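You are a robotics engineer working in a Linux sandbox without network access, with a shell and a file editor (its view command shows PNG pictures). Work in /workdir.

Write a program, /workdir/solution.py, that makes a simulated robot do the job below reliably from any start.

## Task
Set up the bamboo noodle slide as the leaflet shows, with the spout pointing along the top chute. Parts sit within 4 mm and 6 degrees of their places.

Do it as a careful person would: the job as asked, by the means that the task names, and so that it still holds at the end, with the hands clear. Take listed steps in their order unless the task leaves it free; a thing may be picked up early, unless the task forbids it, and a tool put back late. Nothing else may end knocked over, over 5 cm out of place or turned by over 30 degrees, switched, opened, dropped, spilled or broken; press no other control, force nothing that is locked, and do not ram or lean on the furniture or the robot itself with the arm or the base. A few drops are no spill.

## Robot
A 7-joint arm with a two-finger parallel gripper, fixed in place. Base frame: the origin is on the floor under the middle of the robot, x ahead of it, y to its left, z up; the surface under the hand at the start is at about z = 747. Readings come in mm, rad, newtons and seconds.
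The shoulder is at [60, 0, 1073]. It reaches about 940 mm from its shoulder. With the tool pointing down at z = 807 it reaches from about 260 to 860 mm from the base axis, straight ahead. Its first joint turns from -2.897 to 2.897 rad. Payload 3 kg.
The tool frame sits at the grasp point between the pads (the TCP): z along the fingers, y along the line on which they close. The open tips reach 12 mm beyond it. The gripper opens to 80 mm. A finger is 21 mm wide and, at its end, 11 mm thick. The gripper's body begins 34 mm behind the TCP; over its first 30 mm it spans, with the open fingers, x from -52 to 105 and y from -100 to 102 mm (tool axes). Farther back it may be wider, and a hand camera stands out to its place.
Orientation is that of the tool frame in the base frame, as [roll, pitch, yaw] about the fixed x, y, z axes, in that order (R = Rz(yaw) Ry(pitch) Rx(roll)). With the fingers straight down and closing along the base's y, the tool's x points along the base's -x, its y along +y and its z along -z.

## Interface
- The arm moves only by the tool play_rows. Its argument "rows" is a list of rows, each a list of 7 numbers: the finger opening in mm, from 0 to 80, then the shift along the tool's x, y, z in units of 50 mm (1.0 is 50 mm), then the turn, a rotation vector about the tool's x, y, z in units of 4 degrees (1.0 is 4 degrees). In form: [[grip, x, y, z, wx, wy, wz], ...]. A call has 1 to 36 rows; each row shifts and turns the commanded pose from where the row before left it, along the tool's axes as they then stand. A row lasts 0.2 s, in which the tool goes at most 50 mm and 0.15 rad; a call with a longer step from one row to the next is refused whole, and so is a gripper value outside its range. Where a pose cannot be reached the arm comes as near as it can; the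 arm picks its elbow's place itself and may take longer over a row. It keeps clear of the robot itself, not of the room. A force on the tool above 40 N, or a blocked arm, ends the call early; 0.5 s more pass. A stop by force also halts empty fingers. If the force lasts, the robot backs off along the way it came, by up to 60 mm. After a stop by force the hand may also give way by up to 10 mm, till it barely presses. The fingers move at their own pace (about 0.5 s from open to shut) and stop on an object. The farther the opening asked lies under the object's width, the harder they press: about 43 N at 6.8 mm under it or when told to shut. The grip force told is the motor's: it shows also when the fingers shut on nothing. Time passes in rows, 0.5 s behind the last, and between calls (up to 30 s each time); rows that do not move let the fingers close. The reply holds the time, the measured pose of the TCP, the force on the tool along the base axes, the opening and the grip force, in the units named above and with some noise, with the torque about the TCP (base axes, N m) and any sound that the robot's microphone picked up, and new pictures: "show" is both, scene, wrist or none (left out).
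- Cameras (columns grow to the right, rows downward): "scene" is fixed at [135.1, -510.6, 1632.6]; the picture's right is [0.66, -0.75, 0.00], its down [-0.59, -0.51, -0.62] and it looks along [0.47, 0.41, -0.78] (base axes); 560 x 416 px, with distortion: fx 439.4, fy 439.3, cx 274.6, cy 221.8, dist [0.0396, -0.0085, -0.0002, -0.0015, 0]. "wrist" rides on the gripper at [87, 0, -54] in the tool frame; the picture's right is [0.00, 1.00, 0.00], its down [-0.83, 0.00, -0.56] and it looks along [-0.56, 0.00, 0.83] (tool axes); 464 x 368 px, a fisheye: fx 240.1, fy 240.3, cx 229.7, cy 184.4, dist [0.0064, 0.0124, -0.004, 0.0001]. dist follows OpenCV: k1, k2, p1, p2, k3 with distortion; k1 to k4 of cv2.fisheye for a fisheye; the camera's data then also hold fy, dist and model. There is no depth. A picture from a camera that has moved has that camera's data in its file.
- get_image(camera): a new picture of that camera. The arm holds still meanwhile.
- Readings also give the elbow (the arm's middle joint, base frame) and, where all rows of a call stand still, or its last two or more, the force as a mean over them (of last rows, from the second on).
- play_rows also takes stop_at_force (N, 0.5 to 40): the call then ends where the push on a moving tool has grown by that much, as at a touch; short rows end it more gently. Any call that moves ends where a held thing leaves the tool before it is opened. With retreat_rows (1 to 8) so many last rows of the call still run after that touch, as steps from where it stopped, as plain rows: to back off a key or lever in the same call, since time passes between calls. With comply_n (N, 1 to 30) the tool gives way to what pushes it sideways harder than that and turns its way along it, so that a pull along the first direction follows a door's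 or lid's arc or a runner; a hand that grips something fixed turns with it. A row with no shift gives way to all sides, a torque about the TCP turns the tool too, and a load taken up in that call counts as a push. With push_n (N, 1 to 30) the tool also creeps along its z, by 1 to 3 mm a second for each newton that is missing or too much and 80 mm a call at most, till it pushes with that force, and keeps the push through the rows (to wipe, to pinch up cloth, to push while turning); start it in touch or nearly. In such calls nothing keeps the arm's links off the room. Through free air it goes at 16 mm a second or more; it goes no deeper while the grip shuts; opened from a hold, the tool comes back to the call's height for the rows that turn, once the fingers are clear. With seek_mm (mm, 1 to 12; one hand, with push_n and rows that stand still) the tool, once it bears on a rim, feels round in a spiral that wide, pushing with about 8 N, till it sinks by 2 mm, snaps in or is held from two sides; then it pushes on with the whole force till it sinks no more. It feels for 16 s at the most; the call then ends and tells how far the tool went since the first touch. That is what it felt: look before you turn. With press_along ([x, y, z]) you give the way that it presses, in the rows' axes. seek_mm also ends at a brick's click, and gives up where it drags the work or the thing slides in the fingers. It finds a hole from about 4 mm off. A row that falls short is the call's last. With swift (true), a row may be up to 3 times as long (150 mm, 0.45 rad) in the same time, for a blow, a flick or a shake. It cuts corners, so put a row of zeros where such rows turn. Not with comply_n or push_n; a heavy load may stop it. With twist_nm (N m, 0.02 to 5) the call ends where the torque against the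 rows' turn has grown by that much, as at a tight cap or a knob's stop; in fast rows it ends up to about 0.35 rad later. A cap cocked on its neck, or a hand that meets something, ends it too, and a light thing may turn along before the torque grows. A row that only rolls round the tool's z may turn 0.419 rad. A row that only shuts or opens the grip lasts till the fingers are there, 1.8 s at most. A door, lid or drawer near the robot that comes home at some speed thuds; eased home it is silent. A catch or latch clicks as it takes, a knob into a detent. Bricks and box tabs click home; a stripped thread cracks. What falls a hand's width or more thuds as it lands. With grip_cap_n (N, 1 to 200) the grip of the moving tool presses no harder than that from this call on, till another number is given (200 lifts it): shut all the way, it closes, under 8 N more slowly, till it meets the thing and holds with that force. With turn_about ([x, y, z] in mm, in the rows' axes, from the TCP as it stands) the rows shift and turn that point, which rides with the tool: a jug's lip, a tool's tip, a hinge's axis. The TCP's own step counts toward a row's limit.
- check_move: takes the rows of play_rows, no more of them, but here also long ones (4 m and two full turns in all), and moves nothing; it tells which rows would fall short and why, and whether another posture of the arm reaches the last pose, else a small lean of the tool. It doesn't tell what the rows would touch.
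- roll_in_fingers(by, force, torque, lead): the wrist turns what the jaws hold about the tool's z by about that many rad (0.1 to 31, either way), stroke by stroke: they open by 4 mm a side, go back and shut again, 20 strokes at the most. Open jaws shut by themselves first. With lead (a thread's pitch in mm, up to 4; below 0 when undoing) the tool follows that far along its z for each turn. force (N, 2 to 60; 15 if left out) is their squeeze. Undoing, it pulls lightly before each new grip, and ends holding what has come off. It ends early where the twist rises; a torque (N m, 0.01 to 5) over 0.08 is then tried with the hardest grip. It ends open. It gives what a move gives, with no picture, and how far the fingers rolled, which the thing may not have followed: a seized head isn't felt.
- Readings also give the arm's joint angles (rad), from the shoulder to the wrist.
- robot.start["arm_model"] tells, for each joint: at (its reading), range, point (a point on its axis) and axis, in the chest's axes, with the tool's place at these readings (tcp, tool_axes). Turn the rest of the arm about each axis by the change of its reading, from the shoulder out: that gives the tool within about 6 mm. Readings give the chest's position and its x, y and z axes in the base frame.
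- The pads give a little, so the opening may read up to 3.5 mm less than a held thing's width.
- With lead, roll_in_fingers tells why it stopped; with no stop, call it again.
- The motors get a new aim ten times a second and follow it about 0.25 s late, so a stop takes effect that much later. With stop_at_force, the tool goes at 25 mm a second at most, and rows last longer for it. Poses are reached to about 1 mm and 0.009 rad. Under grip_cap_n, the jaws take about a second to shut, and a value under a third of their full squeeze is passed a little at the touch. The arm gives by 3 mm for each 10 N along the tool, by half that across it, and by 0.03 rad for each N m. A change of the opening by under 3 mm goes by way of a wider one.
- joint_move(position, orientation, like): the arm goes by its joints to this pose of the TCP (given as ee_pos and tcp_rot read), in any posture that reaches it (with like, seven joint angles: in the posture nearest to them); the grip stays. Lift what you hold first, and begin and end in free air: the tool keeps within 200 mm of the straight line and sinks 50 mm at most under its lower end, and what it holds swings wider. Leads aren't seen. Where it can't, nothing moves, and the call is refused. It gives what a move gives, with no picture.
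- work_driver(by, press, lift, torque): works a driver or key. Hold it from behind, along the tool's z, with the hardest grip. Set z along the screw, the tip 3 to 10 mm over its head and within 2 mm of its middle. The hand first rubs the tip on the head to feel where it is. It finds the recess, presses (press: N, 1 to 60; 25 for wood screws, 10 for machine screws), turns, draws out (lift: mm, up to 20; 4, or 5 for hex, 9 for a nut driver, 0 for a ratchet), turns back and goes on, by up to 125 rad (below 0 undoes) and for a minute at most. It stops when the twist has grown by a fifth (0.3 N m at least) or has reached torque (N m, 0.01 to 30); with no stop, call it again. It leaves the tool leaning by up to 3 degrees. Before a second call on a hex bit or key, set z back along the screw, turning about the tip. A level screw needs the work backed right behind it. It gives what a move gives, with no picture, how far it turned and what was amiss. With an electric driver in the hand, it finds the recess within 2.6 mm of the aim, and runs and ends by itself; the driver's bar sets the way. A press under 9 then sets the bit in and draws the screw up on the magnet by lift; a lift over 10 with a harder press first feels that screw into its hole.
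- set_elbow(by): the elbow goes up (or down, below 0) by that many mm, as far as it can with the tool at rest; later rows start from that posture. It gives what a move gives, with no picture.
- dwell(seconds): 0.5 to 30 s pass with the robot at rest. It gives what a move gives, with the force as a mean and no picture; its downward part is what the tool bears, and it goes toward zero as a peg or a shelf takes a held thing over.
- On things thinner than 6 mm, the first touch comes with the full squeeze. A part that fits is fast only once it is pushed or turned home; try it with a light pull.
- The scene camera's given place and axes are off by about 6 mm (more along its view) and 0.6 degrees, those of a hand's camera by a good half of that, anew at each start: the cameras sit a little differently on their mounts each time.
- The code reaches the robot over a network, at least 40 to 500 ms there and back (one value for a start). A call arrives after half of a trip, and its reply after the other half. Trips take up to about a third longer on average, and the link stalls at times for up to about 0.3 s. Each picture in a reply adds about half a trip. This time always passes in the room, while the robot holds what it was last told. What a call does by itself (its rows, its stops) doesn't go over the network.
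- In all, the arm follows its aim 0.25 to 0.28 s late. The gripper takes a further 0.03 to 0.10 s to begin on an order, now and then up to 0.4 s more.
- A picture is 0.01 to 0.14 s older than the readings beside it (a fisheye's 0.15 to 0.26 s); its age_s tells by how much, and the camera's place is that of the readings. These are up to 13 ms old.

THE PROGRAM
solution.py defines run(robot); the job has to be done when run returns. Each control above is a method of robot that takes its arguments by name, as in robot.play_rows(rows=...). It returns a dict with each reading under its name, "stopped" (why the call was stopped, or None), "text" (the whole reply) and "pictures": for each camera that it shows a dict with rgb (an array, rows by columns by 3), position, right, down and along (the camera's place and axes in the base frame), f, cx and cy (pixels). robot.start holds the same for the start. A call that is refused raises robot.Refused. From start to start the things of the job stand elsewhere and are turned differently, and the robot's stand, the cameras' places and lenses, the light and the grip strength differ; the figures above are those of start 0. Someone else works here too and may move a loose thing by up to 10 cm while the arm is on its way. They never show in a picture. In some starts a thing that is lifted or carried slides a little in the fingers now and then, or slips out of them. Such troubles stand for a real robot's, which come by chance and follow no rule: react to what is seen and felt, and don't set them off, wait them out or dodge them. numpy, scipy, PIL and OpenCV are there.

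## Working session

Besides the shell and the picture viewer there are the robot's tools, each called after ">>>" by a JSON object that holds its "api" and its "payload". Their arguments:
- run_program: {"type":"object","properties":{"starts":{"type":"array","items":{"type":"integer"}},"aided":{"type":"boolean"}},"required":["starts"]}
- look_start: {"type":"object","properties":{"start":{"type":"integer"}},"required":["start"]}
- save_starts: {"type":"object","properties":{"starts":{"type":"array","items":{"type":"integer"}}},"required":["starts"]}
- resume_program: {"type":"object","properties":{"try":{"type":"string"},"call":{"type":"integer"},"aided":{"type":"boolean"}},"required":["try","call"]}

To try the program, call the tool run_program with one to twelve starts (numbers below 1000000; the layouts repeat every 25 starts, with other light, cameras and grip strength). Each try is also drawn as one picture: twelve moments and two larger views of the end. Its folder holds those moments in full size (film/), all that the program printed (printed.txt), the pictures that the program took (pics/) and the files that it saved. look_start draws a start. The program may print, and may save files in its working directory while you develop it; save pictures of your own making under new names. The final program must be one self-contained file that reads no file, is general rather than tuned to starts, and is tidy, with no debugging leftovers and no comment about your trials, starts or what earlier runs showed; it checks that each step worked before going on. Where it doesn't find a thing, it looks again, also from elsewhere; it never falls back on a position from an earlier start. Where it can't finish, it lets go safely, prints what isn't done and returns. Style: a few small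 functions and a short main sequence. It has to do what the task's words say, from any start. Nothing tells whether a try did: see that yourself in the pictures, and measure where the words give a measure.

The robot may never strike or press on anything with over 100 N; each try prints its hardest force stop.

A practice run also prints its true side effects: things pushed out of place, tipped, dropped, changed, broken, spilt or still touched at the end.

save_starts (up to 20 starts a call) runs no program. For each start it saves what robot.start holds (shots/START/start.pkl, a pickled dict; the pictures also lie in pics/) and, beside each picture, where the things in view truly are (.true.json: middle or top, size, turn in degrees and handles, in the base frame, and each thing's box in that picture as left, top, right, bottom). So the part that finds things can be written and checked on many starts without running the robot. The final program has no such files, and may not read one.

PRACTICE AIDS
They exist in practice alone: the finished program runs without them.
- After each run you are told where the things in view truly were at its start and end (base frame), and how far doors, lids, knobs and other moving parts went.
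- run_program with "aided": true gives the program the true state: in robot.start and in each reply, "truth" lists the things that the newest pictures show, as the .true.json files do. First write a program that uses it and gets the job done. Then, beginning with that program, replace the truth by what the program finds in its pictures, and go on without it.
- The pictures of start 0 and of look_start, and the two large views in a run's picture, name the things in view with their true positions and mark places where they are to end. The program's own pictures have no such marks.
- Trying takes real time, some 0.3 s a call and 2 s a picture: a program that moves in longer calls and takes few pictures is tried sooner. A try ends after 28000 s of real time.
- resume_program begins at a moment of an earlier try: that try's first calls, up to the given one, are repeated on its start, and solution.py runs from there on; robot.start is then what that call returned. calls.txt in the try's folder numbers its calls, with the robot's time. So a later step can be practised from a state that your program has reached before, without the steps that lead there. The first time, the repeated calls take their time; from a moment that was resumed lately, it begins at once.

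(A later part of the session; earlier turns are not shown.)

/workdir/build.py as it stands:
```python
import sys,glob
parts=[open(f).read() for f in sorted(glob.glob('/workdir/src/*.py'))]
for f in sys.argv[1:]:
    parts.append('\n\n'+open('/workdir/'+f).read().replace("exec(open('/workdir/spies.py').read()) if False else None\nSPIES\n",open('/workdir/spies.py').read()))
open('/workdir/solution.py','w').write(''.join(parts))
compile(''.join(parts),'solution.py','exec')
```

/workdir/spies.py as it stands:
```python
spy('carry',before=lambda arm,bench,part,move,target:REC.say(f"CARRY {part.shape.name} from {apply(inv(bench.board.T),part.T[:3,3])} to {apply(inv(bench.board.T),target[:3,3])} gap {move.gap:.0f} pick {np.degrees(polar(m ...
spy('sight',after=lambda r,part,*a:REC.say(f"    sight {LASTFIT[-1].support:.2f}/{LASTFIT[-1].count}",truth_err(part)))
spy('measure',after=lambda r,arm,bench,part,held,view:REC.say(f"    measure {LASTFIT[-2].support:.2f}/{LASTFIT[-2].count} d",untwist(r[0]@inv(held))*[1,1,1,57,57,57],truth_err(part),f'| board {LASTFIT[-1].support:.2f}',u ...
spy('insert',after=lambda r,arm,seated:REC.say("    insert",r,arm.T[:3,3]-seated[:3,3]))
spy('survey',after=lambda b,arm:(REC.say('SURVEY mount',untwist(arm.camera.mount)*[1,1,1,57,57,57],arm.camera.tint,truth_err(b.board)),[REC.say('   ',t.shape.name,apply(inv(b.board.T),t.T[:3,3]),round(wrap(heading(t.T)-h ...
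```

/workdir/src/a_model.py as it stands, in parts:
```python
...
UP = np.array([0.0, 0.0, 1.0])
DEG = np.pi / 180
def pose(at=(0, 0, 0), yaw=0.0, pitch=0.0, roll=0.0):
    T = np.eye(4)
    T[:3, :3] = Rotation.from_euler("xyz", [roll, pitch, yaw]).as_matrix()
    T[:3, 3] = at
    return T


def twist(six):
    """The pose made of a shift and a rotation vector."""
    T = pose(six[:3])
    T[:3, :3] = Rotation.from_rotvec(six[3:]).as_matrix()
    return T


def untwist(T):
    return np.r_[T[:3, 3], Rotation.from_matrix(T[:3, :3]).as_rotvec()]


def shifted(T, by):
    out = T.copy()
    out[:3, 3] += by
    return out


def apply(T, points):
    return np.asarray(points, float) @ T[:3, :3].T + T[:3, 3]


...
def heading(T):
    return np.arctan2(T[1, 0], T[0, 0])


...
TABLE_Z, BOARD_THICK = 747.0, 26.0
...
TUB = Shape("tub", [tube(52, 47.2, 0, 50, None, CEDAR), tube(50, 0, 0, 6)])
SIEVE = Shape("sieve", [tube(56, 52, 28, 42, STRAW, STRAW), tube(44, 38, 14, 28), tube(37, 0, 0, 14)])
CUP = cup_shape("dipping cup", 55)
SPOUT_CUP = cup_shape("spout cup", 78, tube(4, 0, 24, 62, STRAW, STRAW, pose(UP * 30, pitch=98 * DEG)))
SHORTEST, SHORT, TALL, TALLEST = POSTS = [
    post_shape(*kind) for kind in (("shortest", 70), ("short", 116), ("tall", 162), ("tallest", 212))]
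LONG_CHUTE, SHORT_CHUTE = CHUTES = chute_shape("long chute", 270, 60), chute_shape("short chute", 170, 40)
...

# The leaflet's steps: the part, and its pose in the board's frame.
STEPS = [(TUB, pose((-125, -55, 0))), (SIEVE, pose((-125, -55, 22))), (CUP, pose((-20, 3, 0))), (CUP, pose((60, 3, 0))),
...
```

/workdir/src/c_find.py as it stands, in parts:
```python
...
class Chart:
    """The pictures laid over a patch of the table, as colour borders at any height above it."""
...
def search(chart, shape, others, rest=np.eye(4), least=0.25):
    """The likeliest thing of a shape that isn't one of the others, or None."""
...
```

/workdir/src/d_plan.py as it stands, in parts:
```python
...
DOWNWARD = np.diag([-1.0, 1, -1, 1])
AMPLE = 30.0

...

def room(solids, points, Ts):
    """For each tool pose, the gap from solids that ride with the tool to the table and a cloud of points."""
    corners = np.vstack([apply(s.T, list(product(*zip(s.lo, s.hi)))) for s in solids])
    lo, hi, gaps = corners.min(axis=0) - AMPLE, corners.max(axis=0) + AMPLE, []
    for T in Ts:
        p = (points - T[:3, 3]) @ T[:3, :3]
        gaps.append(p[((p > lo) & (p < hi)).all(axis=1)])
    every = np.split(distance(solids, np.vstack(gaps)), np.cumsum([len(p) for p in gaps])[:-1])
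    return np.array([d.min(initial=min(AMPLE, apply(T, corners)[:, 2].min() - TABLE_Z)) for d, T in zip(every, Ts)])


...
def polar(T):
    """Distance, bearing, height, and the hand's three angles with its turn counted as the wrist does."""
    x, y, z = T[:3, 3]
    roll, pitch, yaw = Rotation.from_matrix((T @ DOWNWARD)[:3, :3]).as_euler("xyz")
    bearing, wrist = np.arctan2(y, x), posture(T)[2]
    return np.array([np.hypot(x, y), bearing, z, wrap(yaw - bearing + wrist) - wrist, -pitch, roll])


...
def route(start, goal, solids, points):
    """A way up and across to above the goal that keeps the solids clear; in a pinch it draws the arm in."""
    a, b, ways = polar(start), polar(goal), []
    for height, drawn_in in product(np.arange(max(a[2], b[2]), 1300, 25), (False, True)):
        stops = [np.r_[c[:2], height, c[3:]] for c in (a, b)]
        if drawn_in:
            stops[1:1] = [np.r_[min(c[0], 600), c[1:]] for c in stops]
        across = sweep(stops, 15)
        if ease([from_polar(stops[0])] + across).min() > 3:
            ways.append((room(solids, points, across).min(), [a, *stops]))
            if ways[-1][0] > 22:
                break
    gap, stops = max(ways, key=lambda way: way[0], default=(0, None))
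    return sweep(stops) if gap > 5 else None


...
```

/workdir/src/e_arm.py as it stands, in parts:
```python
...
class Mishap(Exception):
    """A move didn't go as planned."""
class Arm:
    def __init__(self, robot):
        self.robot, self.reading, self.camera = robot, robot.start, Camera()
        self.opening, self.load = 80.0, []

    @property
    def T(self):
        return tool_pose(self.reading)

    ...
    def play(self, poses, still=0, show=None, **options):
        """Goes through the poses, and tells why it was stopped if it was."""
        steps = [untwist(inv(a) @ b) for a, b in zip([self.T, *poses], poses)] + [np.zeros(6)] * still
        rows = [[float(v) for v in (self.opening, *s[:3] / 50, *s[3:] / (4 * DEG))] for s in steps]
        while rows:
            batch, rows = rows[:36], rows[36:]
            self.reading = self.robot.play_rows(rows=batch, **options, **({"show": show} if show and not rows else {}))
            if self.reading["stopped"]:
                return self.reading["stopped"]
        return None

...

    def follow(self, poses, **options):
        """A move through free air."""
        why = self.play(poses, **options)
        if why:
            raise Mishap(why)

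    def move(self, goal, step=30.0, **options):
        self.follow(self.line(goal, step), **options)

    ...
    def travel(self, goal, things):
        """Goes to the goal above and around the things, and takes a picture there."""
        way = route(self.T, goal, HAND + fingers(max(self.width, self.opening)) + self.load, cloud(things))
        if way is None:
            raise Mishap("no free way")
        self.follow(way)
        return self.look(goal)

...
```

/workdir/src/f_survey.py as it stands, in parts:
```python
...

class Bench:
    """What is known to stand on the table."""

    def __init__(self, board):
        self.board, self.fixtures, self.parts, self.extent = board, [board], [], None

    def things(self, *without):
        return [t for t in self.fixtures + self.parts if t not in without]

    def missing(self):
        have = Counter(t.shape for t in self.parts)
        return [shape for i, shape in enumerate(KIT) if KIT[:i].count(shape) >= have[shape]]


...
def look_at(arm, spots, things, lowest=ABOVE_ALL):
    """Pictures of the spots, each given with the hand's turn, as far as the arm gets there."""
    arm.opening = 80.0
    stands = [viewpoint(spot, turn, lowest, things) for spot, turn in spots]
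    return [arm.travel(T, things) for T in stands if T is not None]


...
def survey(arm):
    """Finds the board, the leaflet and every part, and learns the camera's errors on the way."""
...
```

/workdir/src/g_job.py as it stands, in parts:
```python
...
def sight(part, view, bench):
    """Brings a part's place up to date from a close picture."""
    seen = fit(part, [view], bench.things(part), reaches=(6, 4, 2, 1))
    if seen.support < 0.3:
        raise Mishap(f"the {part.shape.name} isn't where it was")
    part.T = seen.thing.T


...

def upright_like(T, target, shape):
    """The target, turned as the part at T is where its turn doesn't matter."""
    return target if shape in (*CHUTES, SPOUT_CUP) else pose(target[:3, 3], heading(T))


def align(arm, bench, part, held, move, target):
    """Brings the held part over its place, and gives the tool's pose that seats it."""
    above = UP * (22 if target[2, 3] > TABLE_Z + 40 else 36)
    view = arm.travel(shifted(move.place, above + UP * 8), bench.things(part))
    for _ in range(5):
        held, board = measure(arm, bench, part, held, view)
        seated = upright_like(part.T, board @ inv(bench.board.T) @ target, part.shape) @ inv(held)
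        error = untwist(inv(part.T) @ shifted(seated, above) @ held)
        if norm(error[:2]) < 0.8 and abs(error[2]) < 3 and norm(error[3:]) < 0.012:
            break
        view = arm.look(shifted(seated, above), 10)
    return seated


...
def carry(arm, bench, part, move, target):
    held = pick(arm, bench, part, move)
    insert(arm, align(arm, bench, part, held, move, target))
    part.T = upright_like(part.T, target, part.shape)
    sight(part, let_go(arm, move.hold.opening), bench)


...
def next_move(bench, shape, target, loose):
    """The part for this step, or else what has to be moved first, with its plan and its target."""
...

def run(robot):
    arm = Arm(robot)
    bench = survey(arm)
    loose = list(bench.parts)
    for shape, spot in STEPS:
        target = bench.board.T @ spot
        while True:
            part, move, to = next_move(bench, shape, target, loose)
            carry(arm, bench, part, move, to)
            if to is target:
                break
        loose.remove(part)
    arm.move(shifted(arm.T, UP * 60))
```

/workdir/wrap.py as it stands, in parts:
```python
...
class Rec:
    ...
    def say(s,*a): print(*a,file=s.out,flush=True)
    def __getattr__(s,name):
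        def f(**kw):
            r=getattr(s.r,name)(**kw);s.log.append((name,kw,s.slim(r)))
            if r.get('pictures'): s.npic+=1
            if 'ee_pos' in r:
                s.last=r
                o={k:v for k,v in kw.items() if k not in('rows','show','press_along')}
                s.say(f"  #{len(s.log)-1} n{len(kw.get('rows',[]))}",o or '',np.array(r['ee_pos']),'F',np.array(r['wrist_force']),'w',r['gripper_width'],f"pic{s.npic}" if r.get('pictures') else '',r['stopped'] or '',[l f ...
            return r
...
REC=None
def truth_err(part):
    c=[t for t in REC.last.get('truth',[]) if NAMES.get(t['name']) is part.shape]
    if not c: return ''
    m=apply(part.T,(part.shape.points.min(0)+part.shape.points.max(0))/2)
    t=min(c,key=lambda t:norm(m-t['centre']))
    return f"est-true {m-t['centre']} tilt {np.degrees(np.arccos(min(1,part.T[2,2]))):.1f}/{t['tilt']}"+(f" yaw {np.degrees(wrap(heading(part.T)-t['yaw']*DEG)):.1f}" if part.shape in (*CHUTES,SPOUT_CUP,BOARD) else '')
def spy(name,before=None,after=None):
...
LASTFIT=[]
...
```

View /workdir/runs/010_start0/film.png

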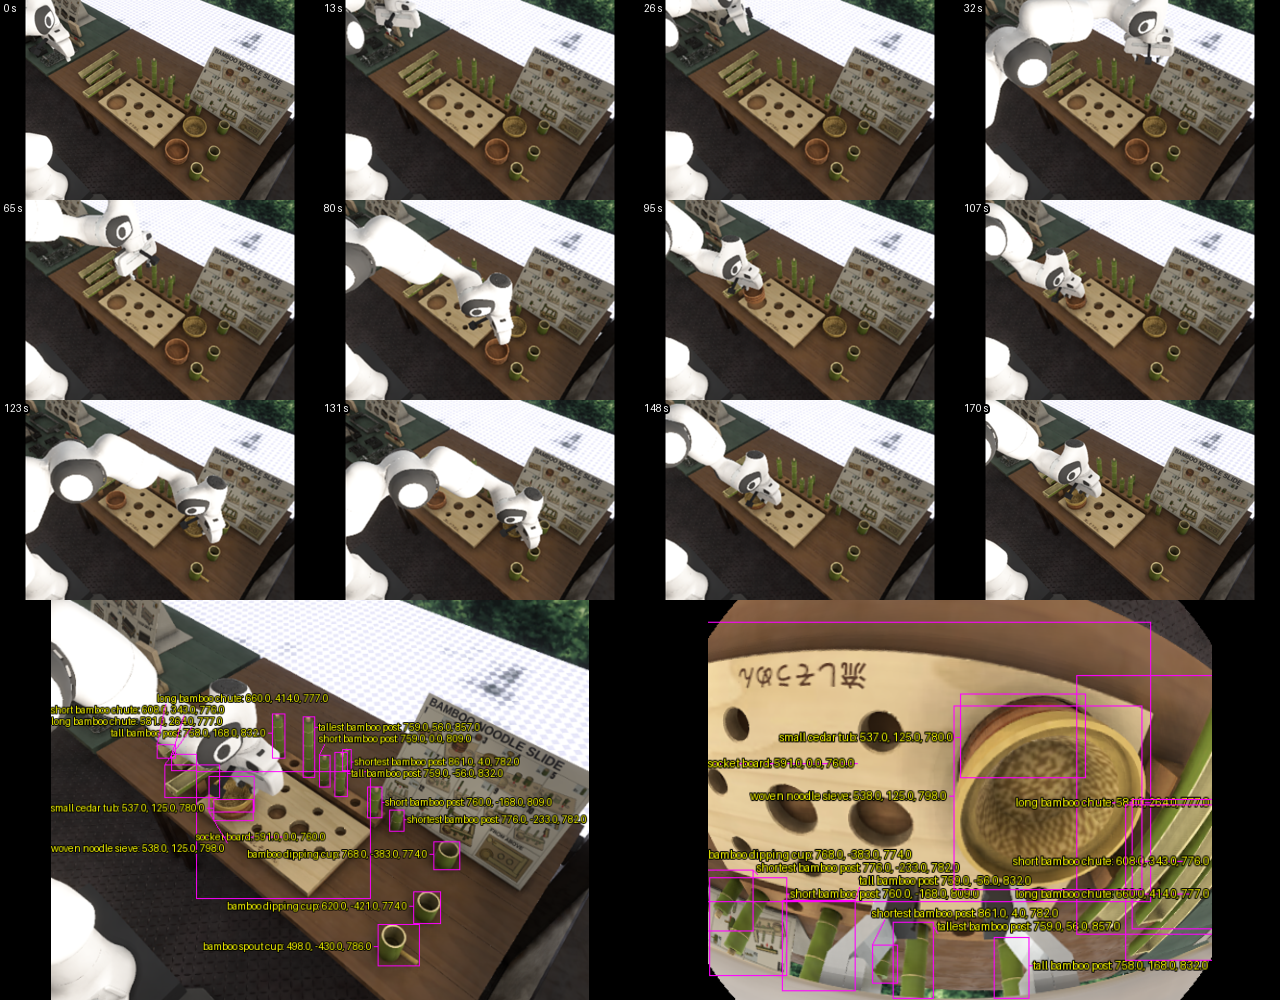

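```bash
cd /workdir && cat > pics.py <<'EOF'
import sys,glob,cv2,numpy as np
run=sys.argv[1];d=glob.glob(f'/workdir/runs/{run}*')[0]
ims=[]
for k in sys.argv[2:]:
    im=cv2.imread(glob.glob(f'{d}/pics/{int(k):03d}_wrist.png')[0])[::-1,::-1];im=cv2.resize(im,None,fx=1.5,fy=1.5,interpolation=cv2.INTER_CUBIC);cv2.putText(im,k,(5,25),0,.9,(255,255,255),2);ims.append(im)
nc=min(3,len(ims)) if len(ims)!=4 else 2
while len(ims)%nc: ims.append(ims[0]*0)
cv2.imwrite('/workdir/v/a.png',np.vstack([np.hstack(ims[i:i+nc]) for i in range(0,len(ims),nc)]))
EOF
python pics.py 010 8 17 24
```

```text
Traceback (most recent call last):
  File "/workdir/pics.py", line 5, in <module>
    im=cv2.imread(glob.glob(f'{d}/pics/{int(k):03d}_wrist.png')[0])[::-1,::-1];im=cv2.resize(im,None,fx=1.5,fy=1.5,interpolation=cv2.INTER_CUBIC);cv2.putText(im,k,(5,25),0,.9,(255,255,255),2);ims.append(im)
                  ~~~~~~~~~~~~~~~~~~~~~~~~~~~~~~~~~~~~~~~~~~~~~^^^
IndexError: list index out of range
```

View /workdir/v/a.png

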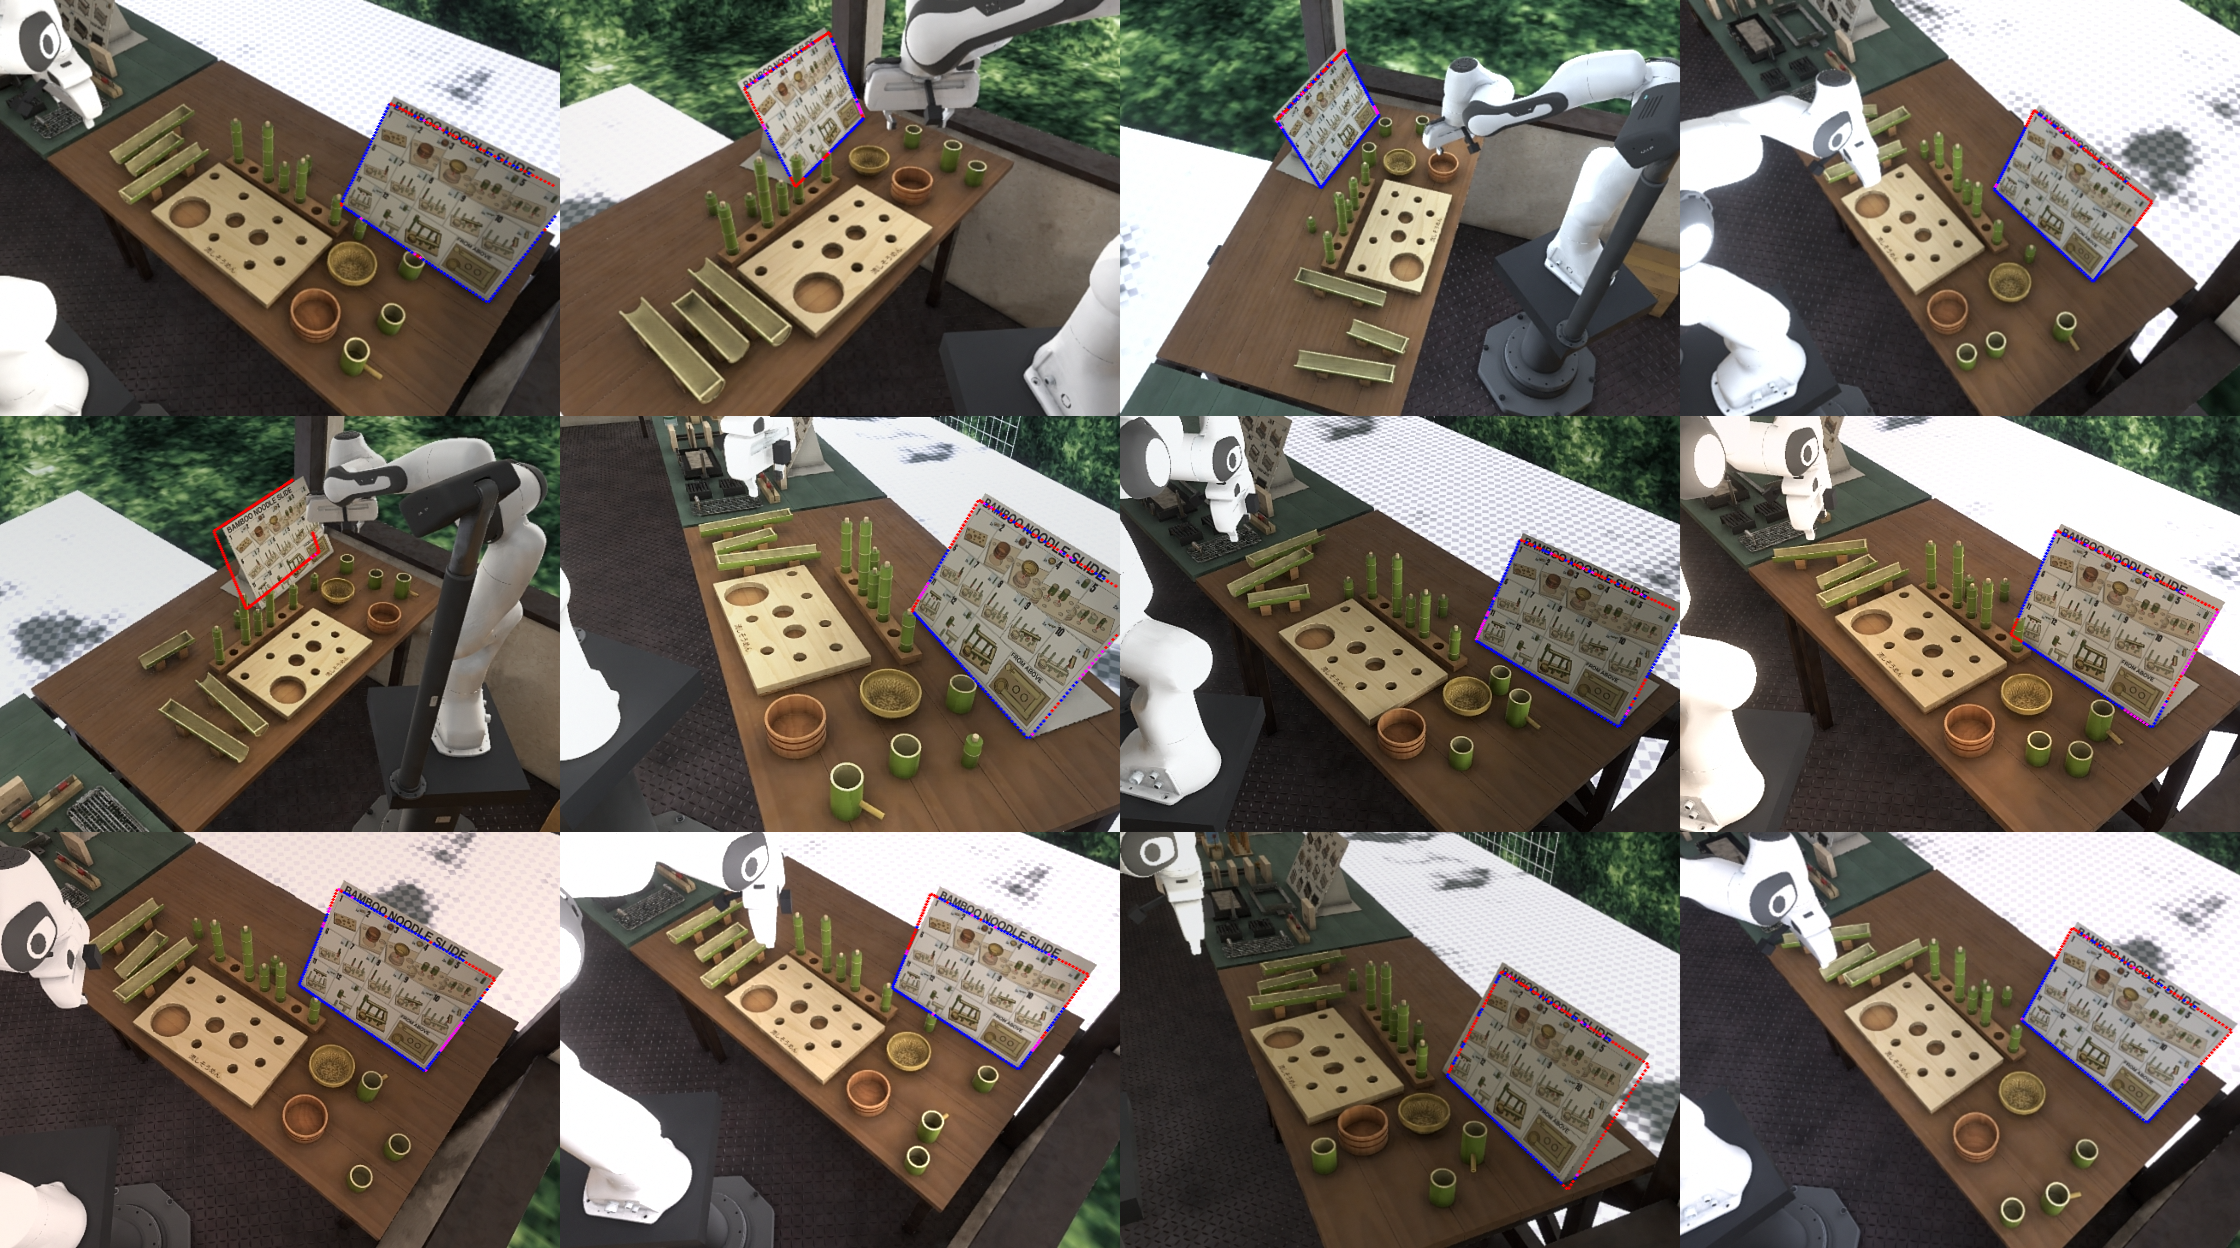

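```bash
cd /workdir && ls runs/010_start0/pics | grep png | tr '\n' ' '; sed -i 's/f"pic{s.npic}"/"pic"/' wrap.py; python pics.py 010 16 18 33
```

```text
000_scene.png 000_wrist.png 003_wrist.png 006_wrist.png 008_wrist.png 011_wrist.png 014_wrist.png 017_wrist.png 020_wrist.png 023_wrist.png 026_wrist.png 029_wrist.png 030_wrist.png 031_wrist.png 037_wrist.png 038_wrist.png 039_wrist.png 041_wrist.png 047_wrist.png 050_wrist.png 051_wrist.png 052_wrist.png 059_wrist.png 060_wrist.png 061_wrist.png 067_wrist.png Traceback (most recent call last):
  File "/workdir/pics.py", line 5, in <module>
    im=cv2.imread(glob.glob(f'{d}/pics/{int(k):03d}_wrist.png')[0])[::-1,::-1];im=cv2.resize(im,None,fx=1.5,fy=1.5,interpolation=cv2.INTER_CUBIC);cv2.putText(im,k,(5,25),0,.9,(255,255,255),2);ims.append(im)
                  ~~~~~~~~~~~~~~~~~~~~~~~~~~~~~~~~~~~~~~~~~~~~~^^^
IndexError: list index out of range
```

View /workdir/v/a.png

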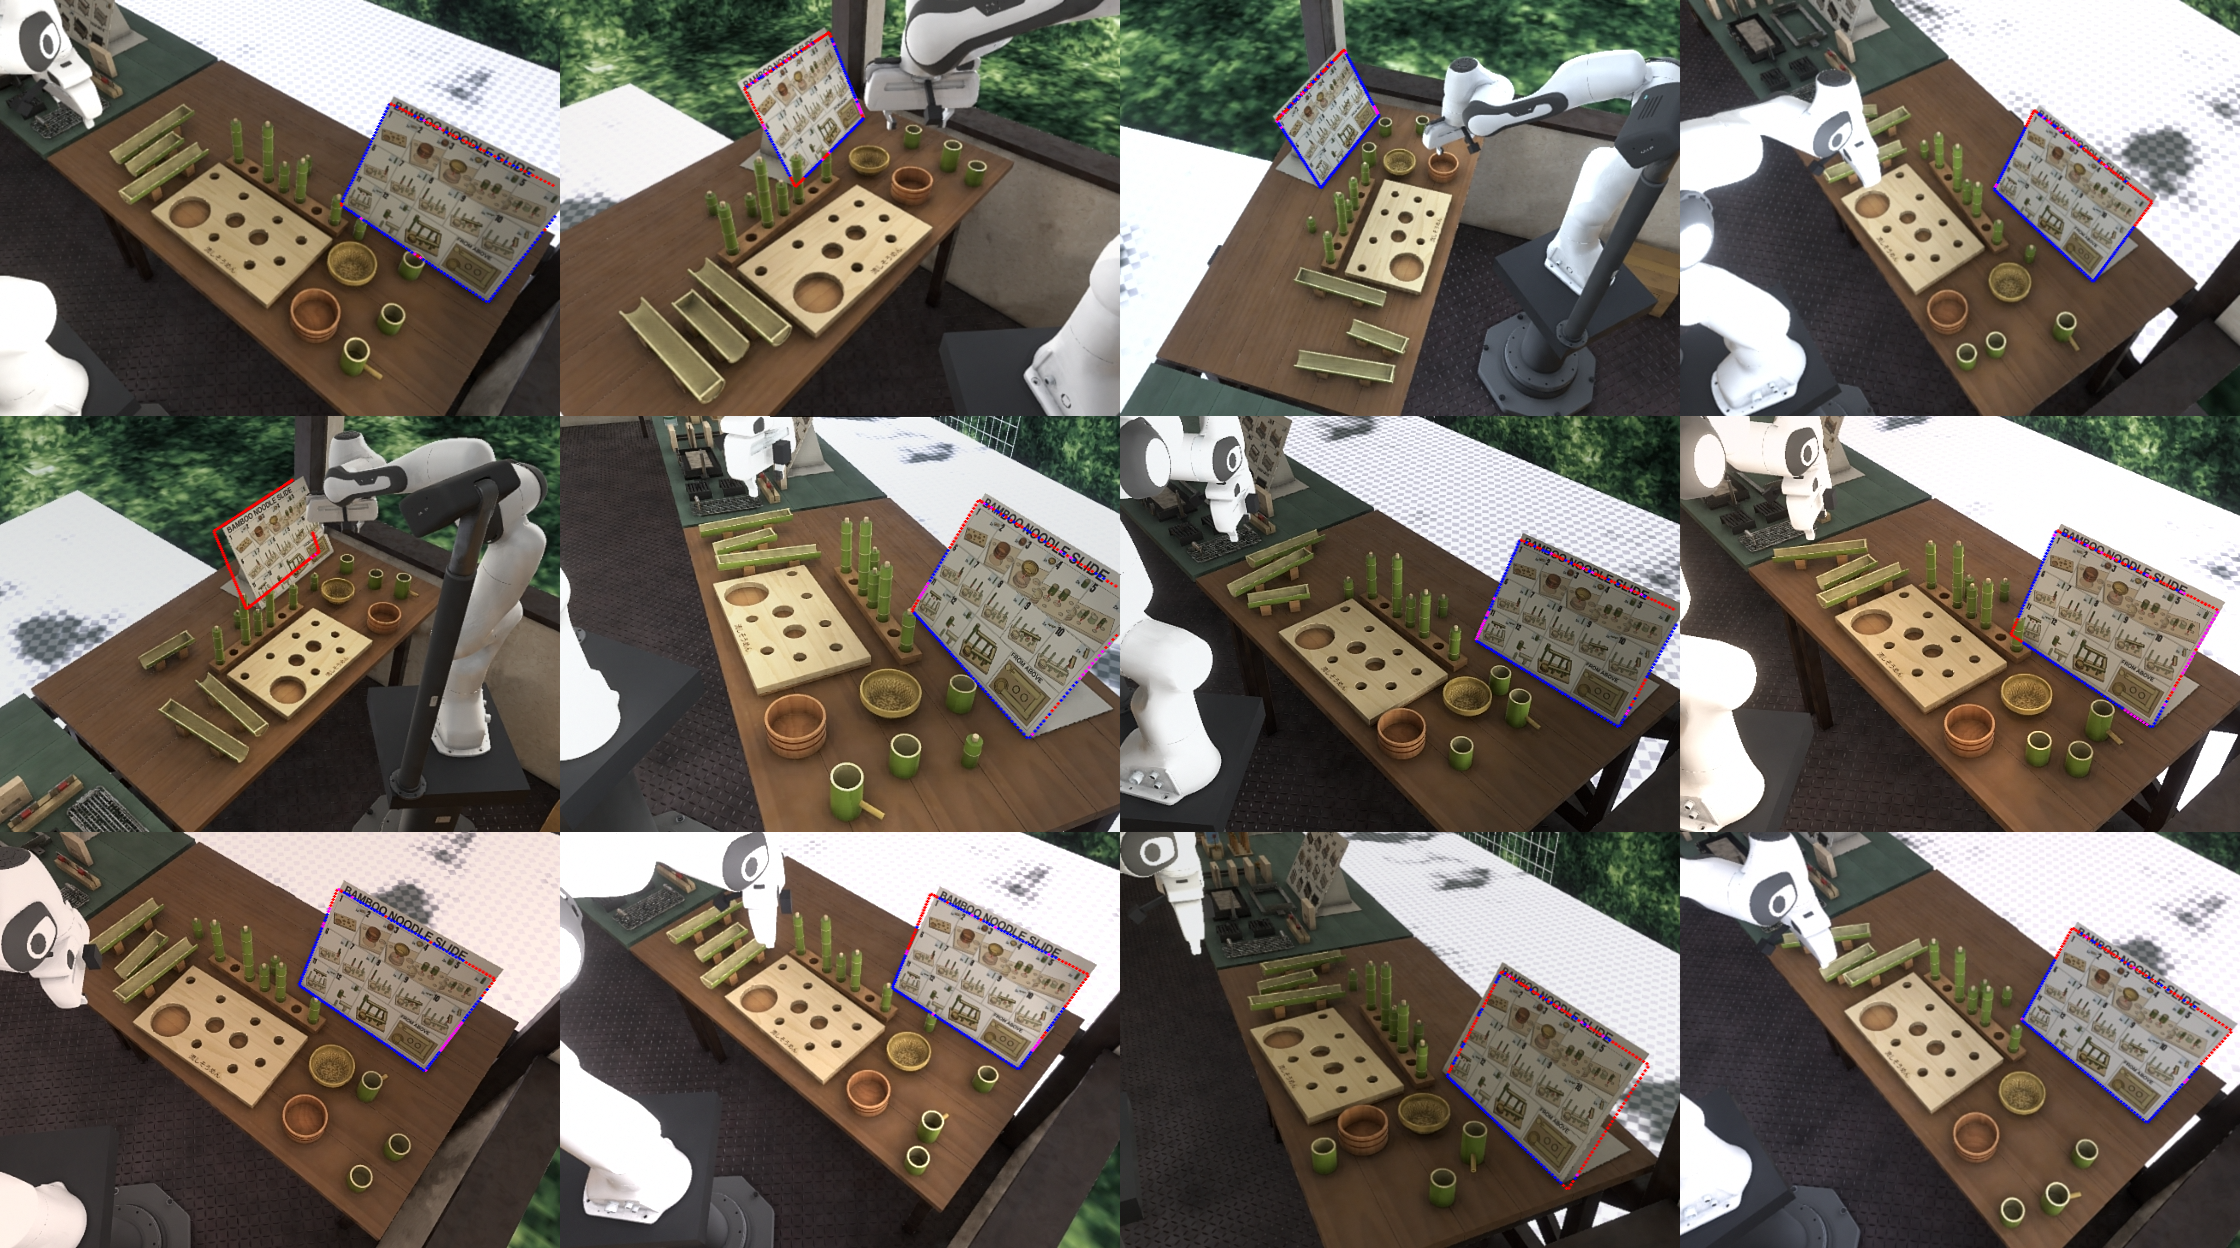

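```bash
cd /workdir && rm v/a.png; sed -i 's/"pic" if r.get/f"pic{s.npic}" if r.get/' wrap.py; sed -i "s#glob.glob(f'{d}/pics/{int(k):03d}_wrist.png')\[0\]#sorted(glob.glob(f'{d}/pics/*_wrist.png'))[int(k)]#" pics.py; python pics.py 010 8 17 && cat >> dev.py <<'EOF'
def load(run):
    d=glob.glob(f'/workdir/runs/{run}*')[0];L=pickle.load(open(d+'/log.pkl','rb'))
    for cam in ('wrist','scene'):
        files=iter(sorted(glob.glob(f'{d}/pics/*_{cam}.png')))
        for _,_,r in L:
            if cam in r['pictures']: r['pictures'][cam]['rgb']=cv2.imread(next(files))[:,:,::-1].copy()
    return L
EOF
```

```text
(no output)
```

View /workdir/v/a.png

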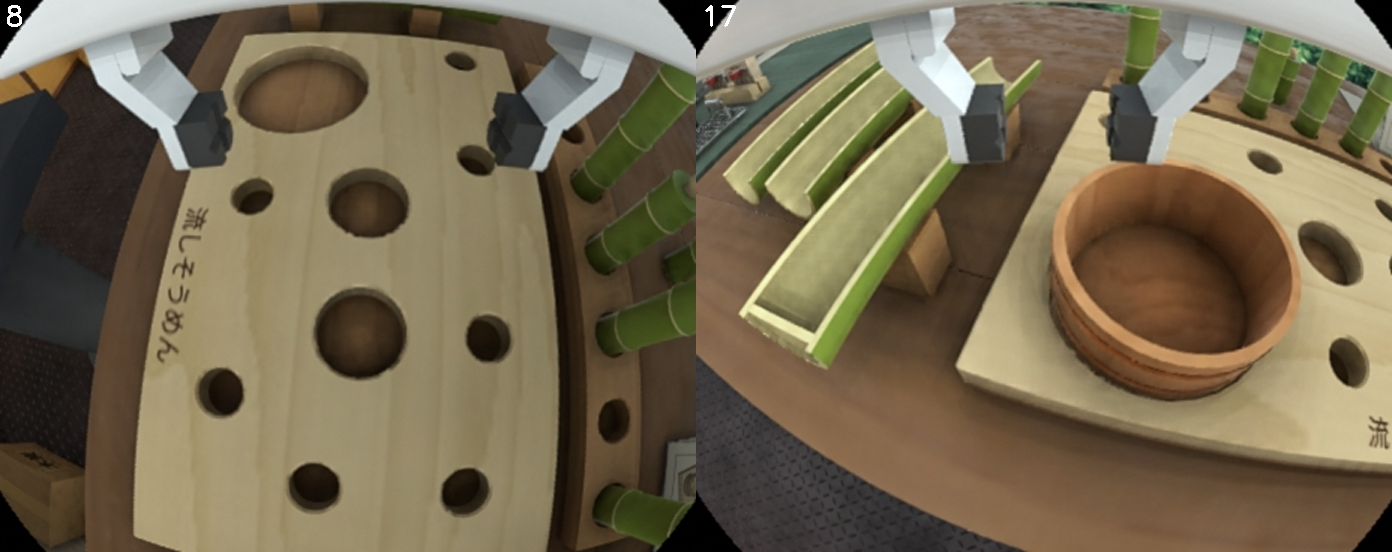

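```bash
cd /workdir && python - <<'EOF'
s=open('src/a_model.py').read()
a=s.index("# The leaflet's steps")
s=s[:a]+'''# The leaflet's steps: the part, its place on the board, its height over the sockets' floor and its turn.
SOCKET_FLOOR = 8.0
STEPS = [(shape, pose((x, y, SOCKET_FLOOR + z), turn * DEG)) for shape, x, y, z, turn in (
    (TUB, -125, -55, 0, 0), (SIEVE, -125, -55, 22, 0), (CUP, -20, 3, 0, 0), (CUP, 60, 3, 0, 0),
    (SHORTEST, -20, -70, 0, 0), (SHORTEST, 100, -70, 0, 0), (SHORT, 145, -15, 0, 0), (SHORT, 145, 65, 0, 0),
    (TALL, 60, 75, 0, 0), (TALL, -60, 75, 0, 0), (TALLEST, -170, 75, 0, 0),
    (LONG_CHUTE, 40, -70, 58, 180), (SHORT_CHUTE, 145, 25, 104, -90), (LONG_CHUTE, 0, 75, 150, 0),
    (SPOUT_CUP, -170, 75, 200, 0))]
'''
open('src/a_model.py','w').write(s)
s=open('src/e_arm.py').read()
s=s.replace('''        self.opening, self.load = 80.0, []
''','''        self.aim, self.opening, self.load = self.T, 80.0, []
''')
a=s.index("        steps = [untwist");b=s.index("    def follow")
s=s[:a]+'''        path = [self.aim, *poses]
        steps = [untwist(inv(a) @ b) for a, b in zip(path, poses)] + [np.zeros(6)] * still
        rows = [[float(v) for v in (self.opening, *s[:3] / 50, *s[3:] / (4 * DEG))] for s in steps]
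        while rows:
            batch, rows = rows[:36], rows[36:]
            self.reading = self.robot.play_rows(rows=batch, **options, **({"show": show} if show and not rows else {}))
            if self.reading["stopped"] or "push_n" in options or "comply_n" in options:
                self.aim = self.T
                return self.reading["stopped"]
        self.aim = self.steadied(path[-1])
        return None

    def steadied(self, aim):
        """The commanded pose isn't told: it is reckoned from the rows and drawn towards the readings."""
        off = untwist(inv(aim) @ self.T)
        shares = [max(0.3, 1 - lag / (norm(part) + 1e-9)) for part, lag in ((off[:3], 1.0), (off[3:], 0.007))]
        return aim @ twist(off * np.repeat(shares, 3))

    def line(self, goal, step):
        shift, turn = goal[:3, 3] - self.aim[:3, 3], untwist(inv(self.aim) @ goal)[3:]
        n = int(max(norm(shift), norm(turn) * 300) / step) + 1
        return [shifted(self.aim @ twist(np.r_[0, 0, 0, turn * i / n]), shift * i / n) for i in range(1, n + 1)]

'''+s[b:]
s=s.replace("way = route(self.T, goal","way = route(self.aim, goal")
open('src/e_arm.py','w').write(s)
s=open('src/g_job.py').read()
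s=s.replace("(22 if target[2, 3] > TABLE_Z + 40 else 36)","(20 if target[2, 3] > TABLE_Z + 40 else 26)")
open('src/g_job.py','w').write(s)
EOF
python build.py wrap.py
```

```text
(no output)
```

>>> {"api": "run_program", "payload": {"starts": [0], "aided": true}}

```text
start 0: the program ran to its end; ended at 88 s after 20 calls; force stops 0; side effects: none; picture: runs/011_start0/film.png
truly, at the start (base frame, mm): socket board middle [591.0, 0.0, 760.0], turned -90.0 degrees; shortest bamboo post middle [861.0, 4.0, 782.0], turned -39.0 degrees; shortest bamboo post middle [776.0, -233.0, 782.0], turned -169.0 degrees; short bamboo post middle [759.0, 0.0, 809.0], turned -90.0 degrees; short bamboo post middle [760.0, -168.0, 809.0], turned -90.0 degrees; tall bamboo post middle [758.0, 168.0, 832.0], turned -90.0 degrees; tall bamboo post middle [759.0, -56.0, 832.0], turned -90.0 degrees; tallest bamboo post middle [759.0, 56.0, 857.0], turned -90.0 degrees; long bamboo chute middle [581.0, 264.0, 777.0], turned 2.0 degrees; short bamboo chute middle [608.0, 343.0, 776.0], turned -180.0 degrees; long bamboo chute middle [660.0, 414.0, 777.0], turned 179.0 degrees; bamboo dipping cup middle [768.0, -383.0, 774.0], turned -85.0 degrees; bamboo dipping cup middle [620.0, -421.0, 774.0], turned 9.0 degrees; bamboo spout cup middle [498.0, -430.0, 786.0], turned -83.0 degrees; small cedar tub middle [521.0, -293.0, 772.0], turned -114.0 degrees; woven noodle sieve middle [678.0, -278.0, 768.0], turned -93.0 degrees
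truly, at the end (base frame, mm): socket board middle [591.0, 0.0, 760.0], turned -90.0 degrees; shortest bamboo post middle [861.0, 4.0, 782.0], turned -39.0 degrees; shortest bamboo post middle [776.0, -233.0, 782.0], turned -169.0 degrees; short bamboo post middle [759.0, 0.0, 809.0], turned -90.0 degrees; short bamboo post middle [760.0, -168.0, 809.0], turned -90.0 degrees; tall bamboo post middle [758.0, 168.0, 832.0], turned -90.0 degrees; tall bamboo post middle [759.0, -56.0, 832.0], turned -90.0 degrees; tallest bamboo post middle [759.0, 56.0, 857.0], turned -90.0 degrees; long bamboo chute middle [581.0, 264.0, 777.0], turned 2.0 degrees; short bamboo chute middle [608.0, 343.0, 776.0], turned -180.0 degrees; long bamboo chute middle [660.0, 414.0, 777.0], turned 179.0 degrees; bamboo dipping cup middle [768.0, -383.0, 774.0], turned -85.0 degrees; bamboo dipping cup middle [620.0, -421.0, 774.0], turned 9.0 degrees; bamboo spout cup middle [498.0, -430.0, 786.0], turned -83.0 degrees; small cedar tub middle [476.0, -321.0, 772.0], turned -115.0 degrees; woven noodle sieve middle [678.0, -278.0, 768.0], turned -93.0 degrees
, part, move, to)
    ~~~~~^^^^^^^^^^^^^^^^^^^^^^^^^^^^
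  File "solution.py", line 1099, in g
    r=f(*a,**k)
  File "solution.py", line 996, in carry
    held = pick(arm, bench, part, move)
  File "solution.py", line 938, in pick
    sight(part, arm.travel(shifted(move.pick, UP * HOVER), bench.things()), bench)
    ~~~~~^^^^^^^^^^^^^^^^^^^^^^^^^^^^^^^^^^^^^^^^^^^^^^^^^^^^^^^^^^^^^^^^^^^^^^^^^
  File "solution.py", line 1099, in g
    r=f(*a,**k)
  File "solution.py", line 930, in sight
    raise Mishap(f"the {part.shape.name} isn't where it was")
<run_path>.Mishap: the tub isn't where it was

cpu 30
```

```bash
cd /workdir && python - <<'EOF'
s=open('src/f_survey.py').read()
s=s.replace('''        self.board, self.fixtures, self.parts, self.extent = board, [board], [], None
''','''        self.board, self.fixtures, self.parts, self.lost, self.extent = board, [board], [], [], None
''')
s=s.replace('''    def missing(self):''','''    def placed(self):
        """For each of the leaflet's steps, the part that sits in its place, or None."""
        return [next((t for t in self.parts if t.shape is shape and t not in self.lost and sits(t, self.board.T @ spot)),
                     None) for shape, spot in STEPS]

    def missing(self):''')
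s=s.replace('''class Bench:''','''def upright_like(T, target, shape):
    """The target, turned as the part at T is where its turn doesn't matter."""
    return target if shape in (*CHUTES, SPOUT_CUP) else pose(target[:3, 3], heading(T))


def sits(part, target):
    off = inv(upright_like(part.T, target, part.shape)) @ part.T
    return norm(apply(off, part.shape.middle) - part.shape.middle) < 3 and norm(untwist(off)[3:]) < 4 * DEG


class Bench:''')
s+='''

def find_again(arm, bench, part):
    """Looks for a part that isn't where it was: close by first, then all over the table."""
    spot, others = np.r_[part.T[:2, 3], TABLE_Z], bench.things(part)
    views = look_at(arm, [(spot, turn) for turn in (0, 70, -70)], bench.things(), TABLE_Z + 150 + part.shape.height / 2)
    found = search(Chart(views, pose(spot), 180, 180), part.shape, others, least=0.35)
    if found is None:
        raise Mishap(f"the {part.shape.name} wasn't found")
    part.T = found.thing.T
    bench.lost.remove(part)
'''
open('src/f_survey.py','w').write(s)
s=open('src/g_job.py').read()
a=s.index('def upright_like');b=s.index('def align')
s=s[:a]+s[b:]
s=s.replace('''    if seen.support < 0.3:
''','''    if seen.support < 0.3:
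        bench.lost.append(part)
''')
a=s.index('def run')
s=s[:a]+'''def run(robot):
    arm = Arm(robot)
    bench = survey(arm)
    for _ in range(26):
        placed = bench.placed()
        if None not in placed:
            break
        shape, spot = STEPS[placed.index(None)]
        try:
            carry(arm, bench, *next_move(bench, shape, bench.board.T @ spot, [t for t in bench.parts if t not in placed]))
        except Mishap:
            if arm.load or not bench.lost:
                raise
            for part in list(bench.lost):
                find_again(arm, bench, part)
    arm.move(shifted(arm.T, UP * 60))
'''
open('src/g_job.py','w').write(s)
s=open('src/d_plan.py').read()
s=s.replace('''    a, b, ways = polar(start), polar(goal), []
    for height, drawn_in in product(np.arange(max(a[2], b[2]), 1300, 25), (False, True)):''','''    a, b, ways = polar(start), polar(goal), []
    hang = max(T[2, 3] - apply(T, corners_of(solids))[:, 2].min() for T in (start, goal))
    for height, drawn_in in product(np.arange(max(a[2], b[2], OVER_LOW_THINGS + hang), 1300, 25), (False, True)):''')
s=s.replace('''def room(solids''','''def corners_of(solids):
    return np.vstack([apply(s.T, list(product(*zip(s.lo, s.hi)))) for s in solids])


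def room(solids''').replace("    corners = np.vstack([apply(s.T, list(product(*zip(s.lo, s.hi)))) for s in solids])\n","    corners = corners_of(solids)\n")
s=s.replace("AMPLE = 30.0","AMPLE, OVER_LOW_THINGS = 30.0, TABLE_Z + 92")
open('src/d_plan.py','w').write(s)
EOF
cat >> spies.py <<'EOF'
spy('find_again',before=lambda arm,bench,part:REC.say('FIND',part.shape.name,f'{LASTFIT[-1].support:.2f}/{LASTFIT[-1].count}',truth_err(part)),after=lambda r,arm,bench,part:REC.say('FOUND',truth_err(part)))
EOF
python build.py wrap.py
```

```text
(no output)
```

>>> {"api": "run_program", "payload": {"starts": [0], "aided": true}}

```text
start 0: the program ran to its end; ended at 239 s after 76 calls; force stops 0; side effects: slide top is still touched; picture: runs/012_start0/film.png
truly, at the start (base frame, mm): socket board middle [591.0, 0.0, 760.0], turned -90.0 degrees; shortest bamboo post middle [861.0, 4.0, 782.0], turned -39.0 degrees; shortest bamboo post middle [776.0, -233.0, 782.0], turned -169.0 degrees; short bamboo post middle [759.0, 0.0, 809.0], turned -90.0 degrees; short bamboo post middle [760.0, -168.0, 809.0], turned -90.0 degrees; tall bamboo post middle [758.0, 168.0, 832.0], turned -90.0 degrees; tall bamboo post middle [759.0, -56.0, 832.0], turned -90.0 degrees; tallest bamboo post middle [759.0, 56.0, 857.0], turned -90.0 degrees; long bamboo chute middle [581.0, 264.0, 777.0], turned 2.0 degrees; short bamboo chute middle [608.0, 343.0, 776.0], turned -180.0 degrees; long bamboo chute middle [660.0, 414.0, 777.0], turned 179.0 degrees; bamboo dipping cup middle [768.0, -383.0, 774.0], turned -85.0 degrees; bamboo dipping cup middle [620.0, -421.0, 774.0], turned 9.0 degrees; bamboo spout cup middle [498.0, -430.0, 786.0], turned -83.0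 degrees; small cedar tub middle [521.0, -293.0, 772.0], turned -114.0 degrees; woven noodle sieve middle [678.0, -278.0, 768.0], turned -93.0 degrees
truly, at the end (base frame, mm): socket board middle [591.0, 0.0, 760.0], turned -90.0 degrees; shortest bamboo post middle [861.0, 4.0, 782.0], turned -39.0 degrees; shortest bamboo post middle [776.0, -233.0, 782.0], turned -169.0 degrees; short bamboo post middle [759.0, 0.0, 809.0], turned -90.0 degrees; short bamboo post middle [760.0, -168.0, 809.0], turned -90.0 degrees; tall bamboo post middle [758.0, 168.0, 832.0], turned -90.0 degrees; tall bamboo post middle [759.0, -56.0, 832.0], turned -90.0 degrees; tallest bamboo post middle [758.0, 56.0, 857.0], turned -90.0 degrees; long bamboo chute middle [581.0, 264.0, 777.0], turned 2.0 degrees; short bamboo chute middle [608.0, 343.0, 776.0], turned -180.0 degrees; long bamboo chute middle [660.0, 414.0, 777.0], turned 179.0 degrees; bamboo dipping cup middle [594.0, 20.0, 782.0], turned 13.0 degrees; bamboo dipping cup middle [594.0, -60.0, 782.0], turned 17.0 degrees; bamboo spout cup middle [498.0, -430.0, 786.0], turned -83.0 degrees; small cedar tub middle [536.0, 125.0, 780.0], turned -61.0 degrees; woven noodle sieve middle [537.0, 124.0, 798.0], turned -59.0 degrees
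)
  File "solution.py", line 972, in pick
    sight(part, arm.look(part.T @ grip, 4, stop_at_force=8), bench)
                ~~~~~~~~^^^^^^^^^^^^^^^^^^^^^^^^^^^^^^^^^^^
  File "solution.py", line 816, in look
    self.follow([] if goal is None else self.line(goal, step), still=2, show="wrist", **options)
    ~~~~~~~~~~~^^^^^^^^^^^^^^^^^^^^^^^^^^^^^^^^^^^^^^^^^^^^^^^^^^^^^^^^^^^^^^^^^^^^^^^^^^^^^^^^^
  File "solution.py", line 809, in follow
    raise Mishap(why)
<run_path>.Mishap: stopped in row 4: the arm was blocked (forearm on something outside); the commanded pose is now the measured one

cpu 37
```

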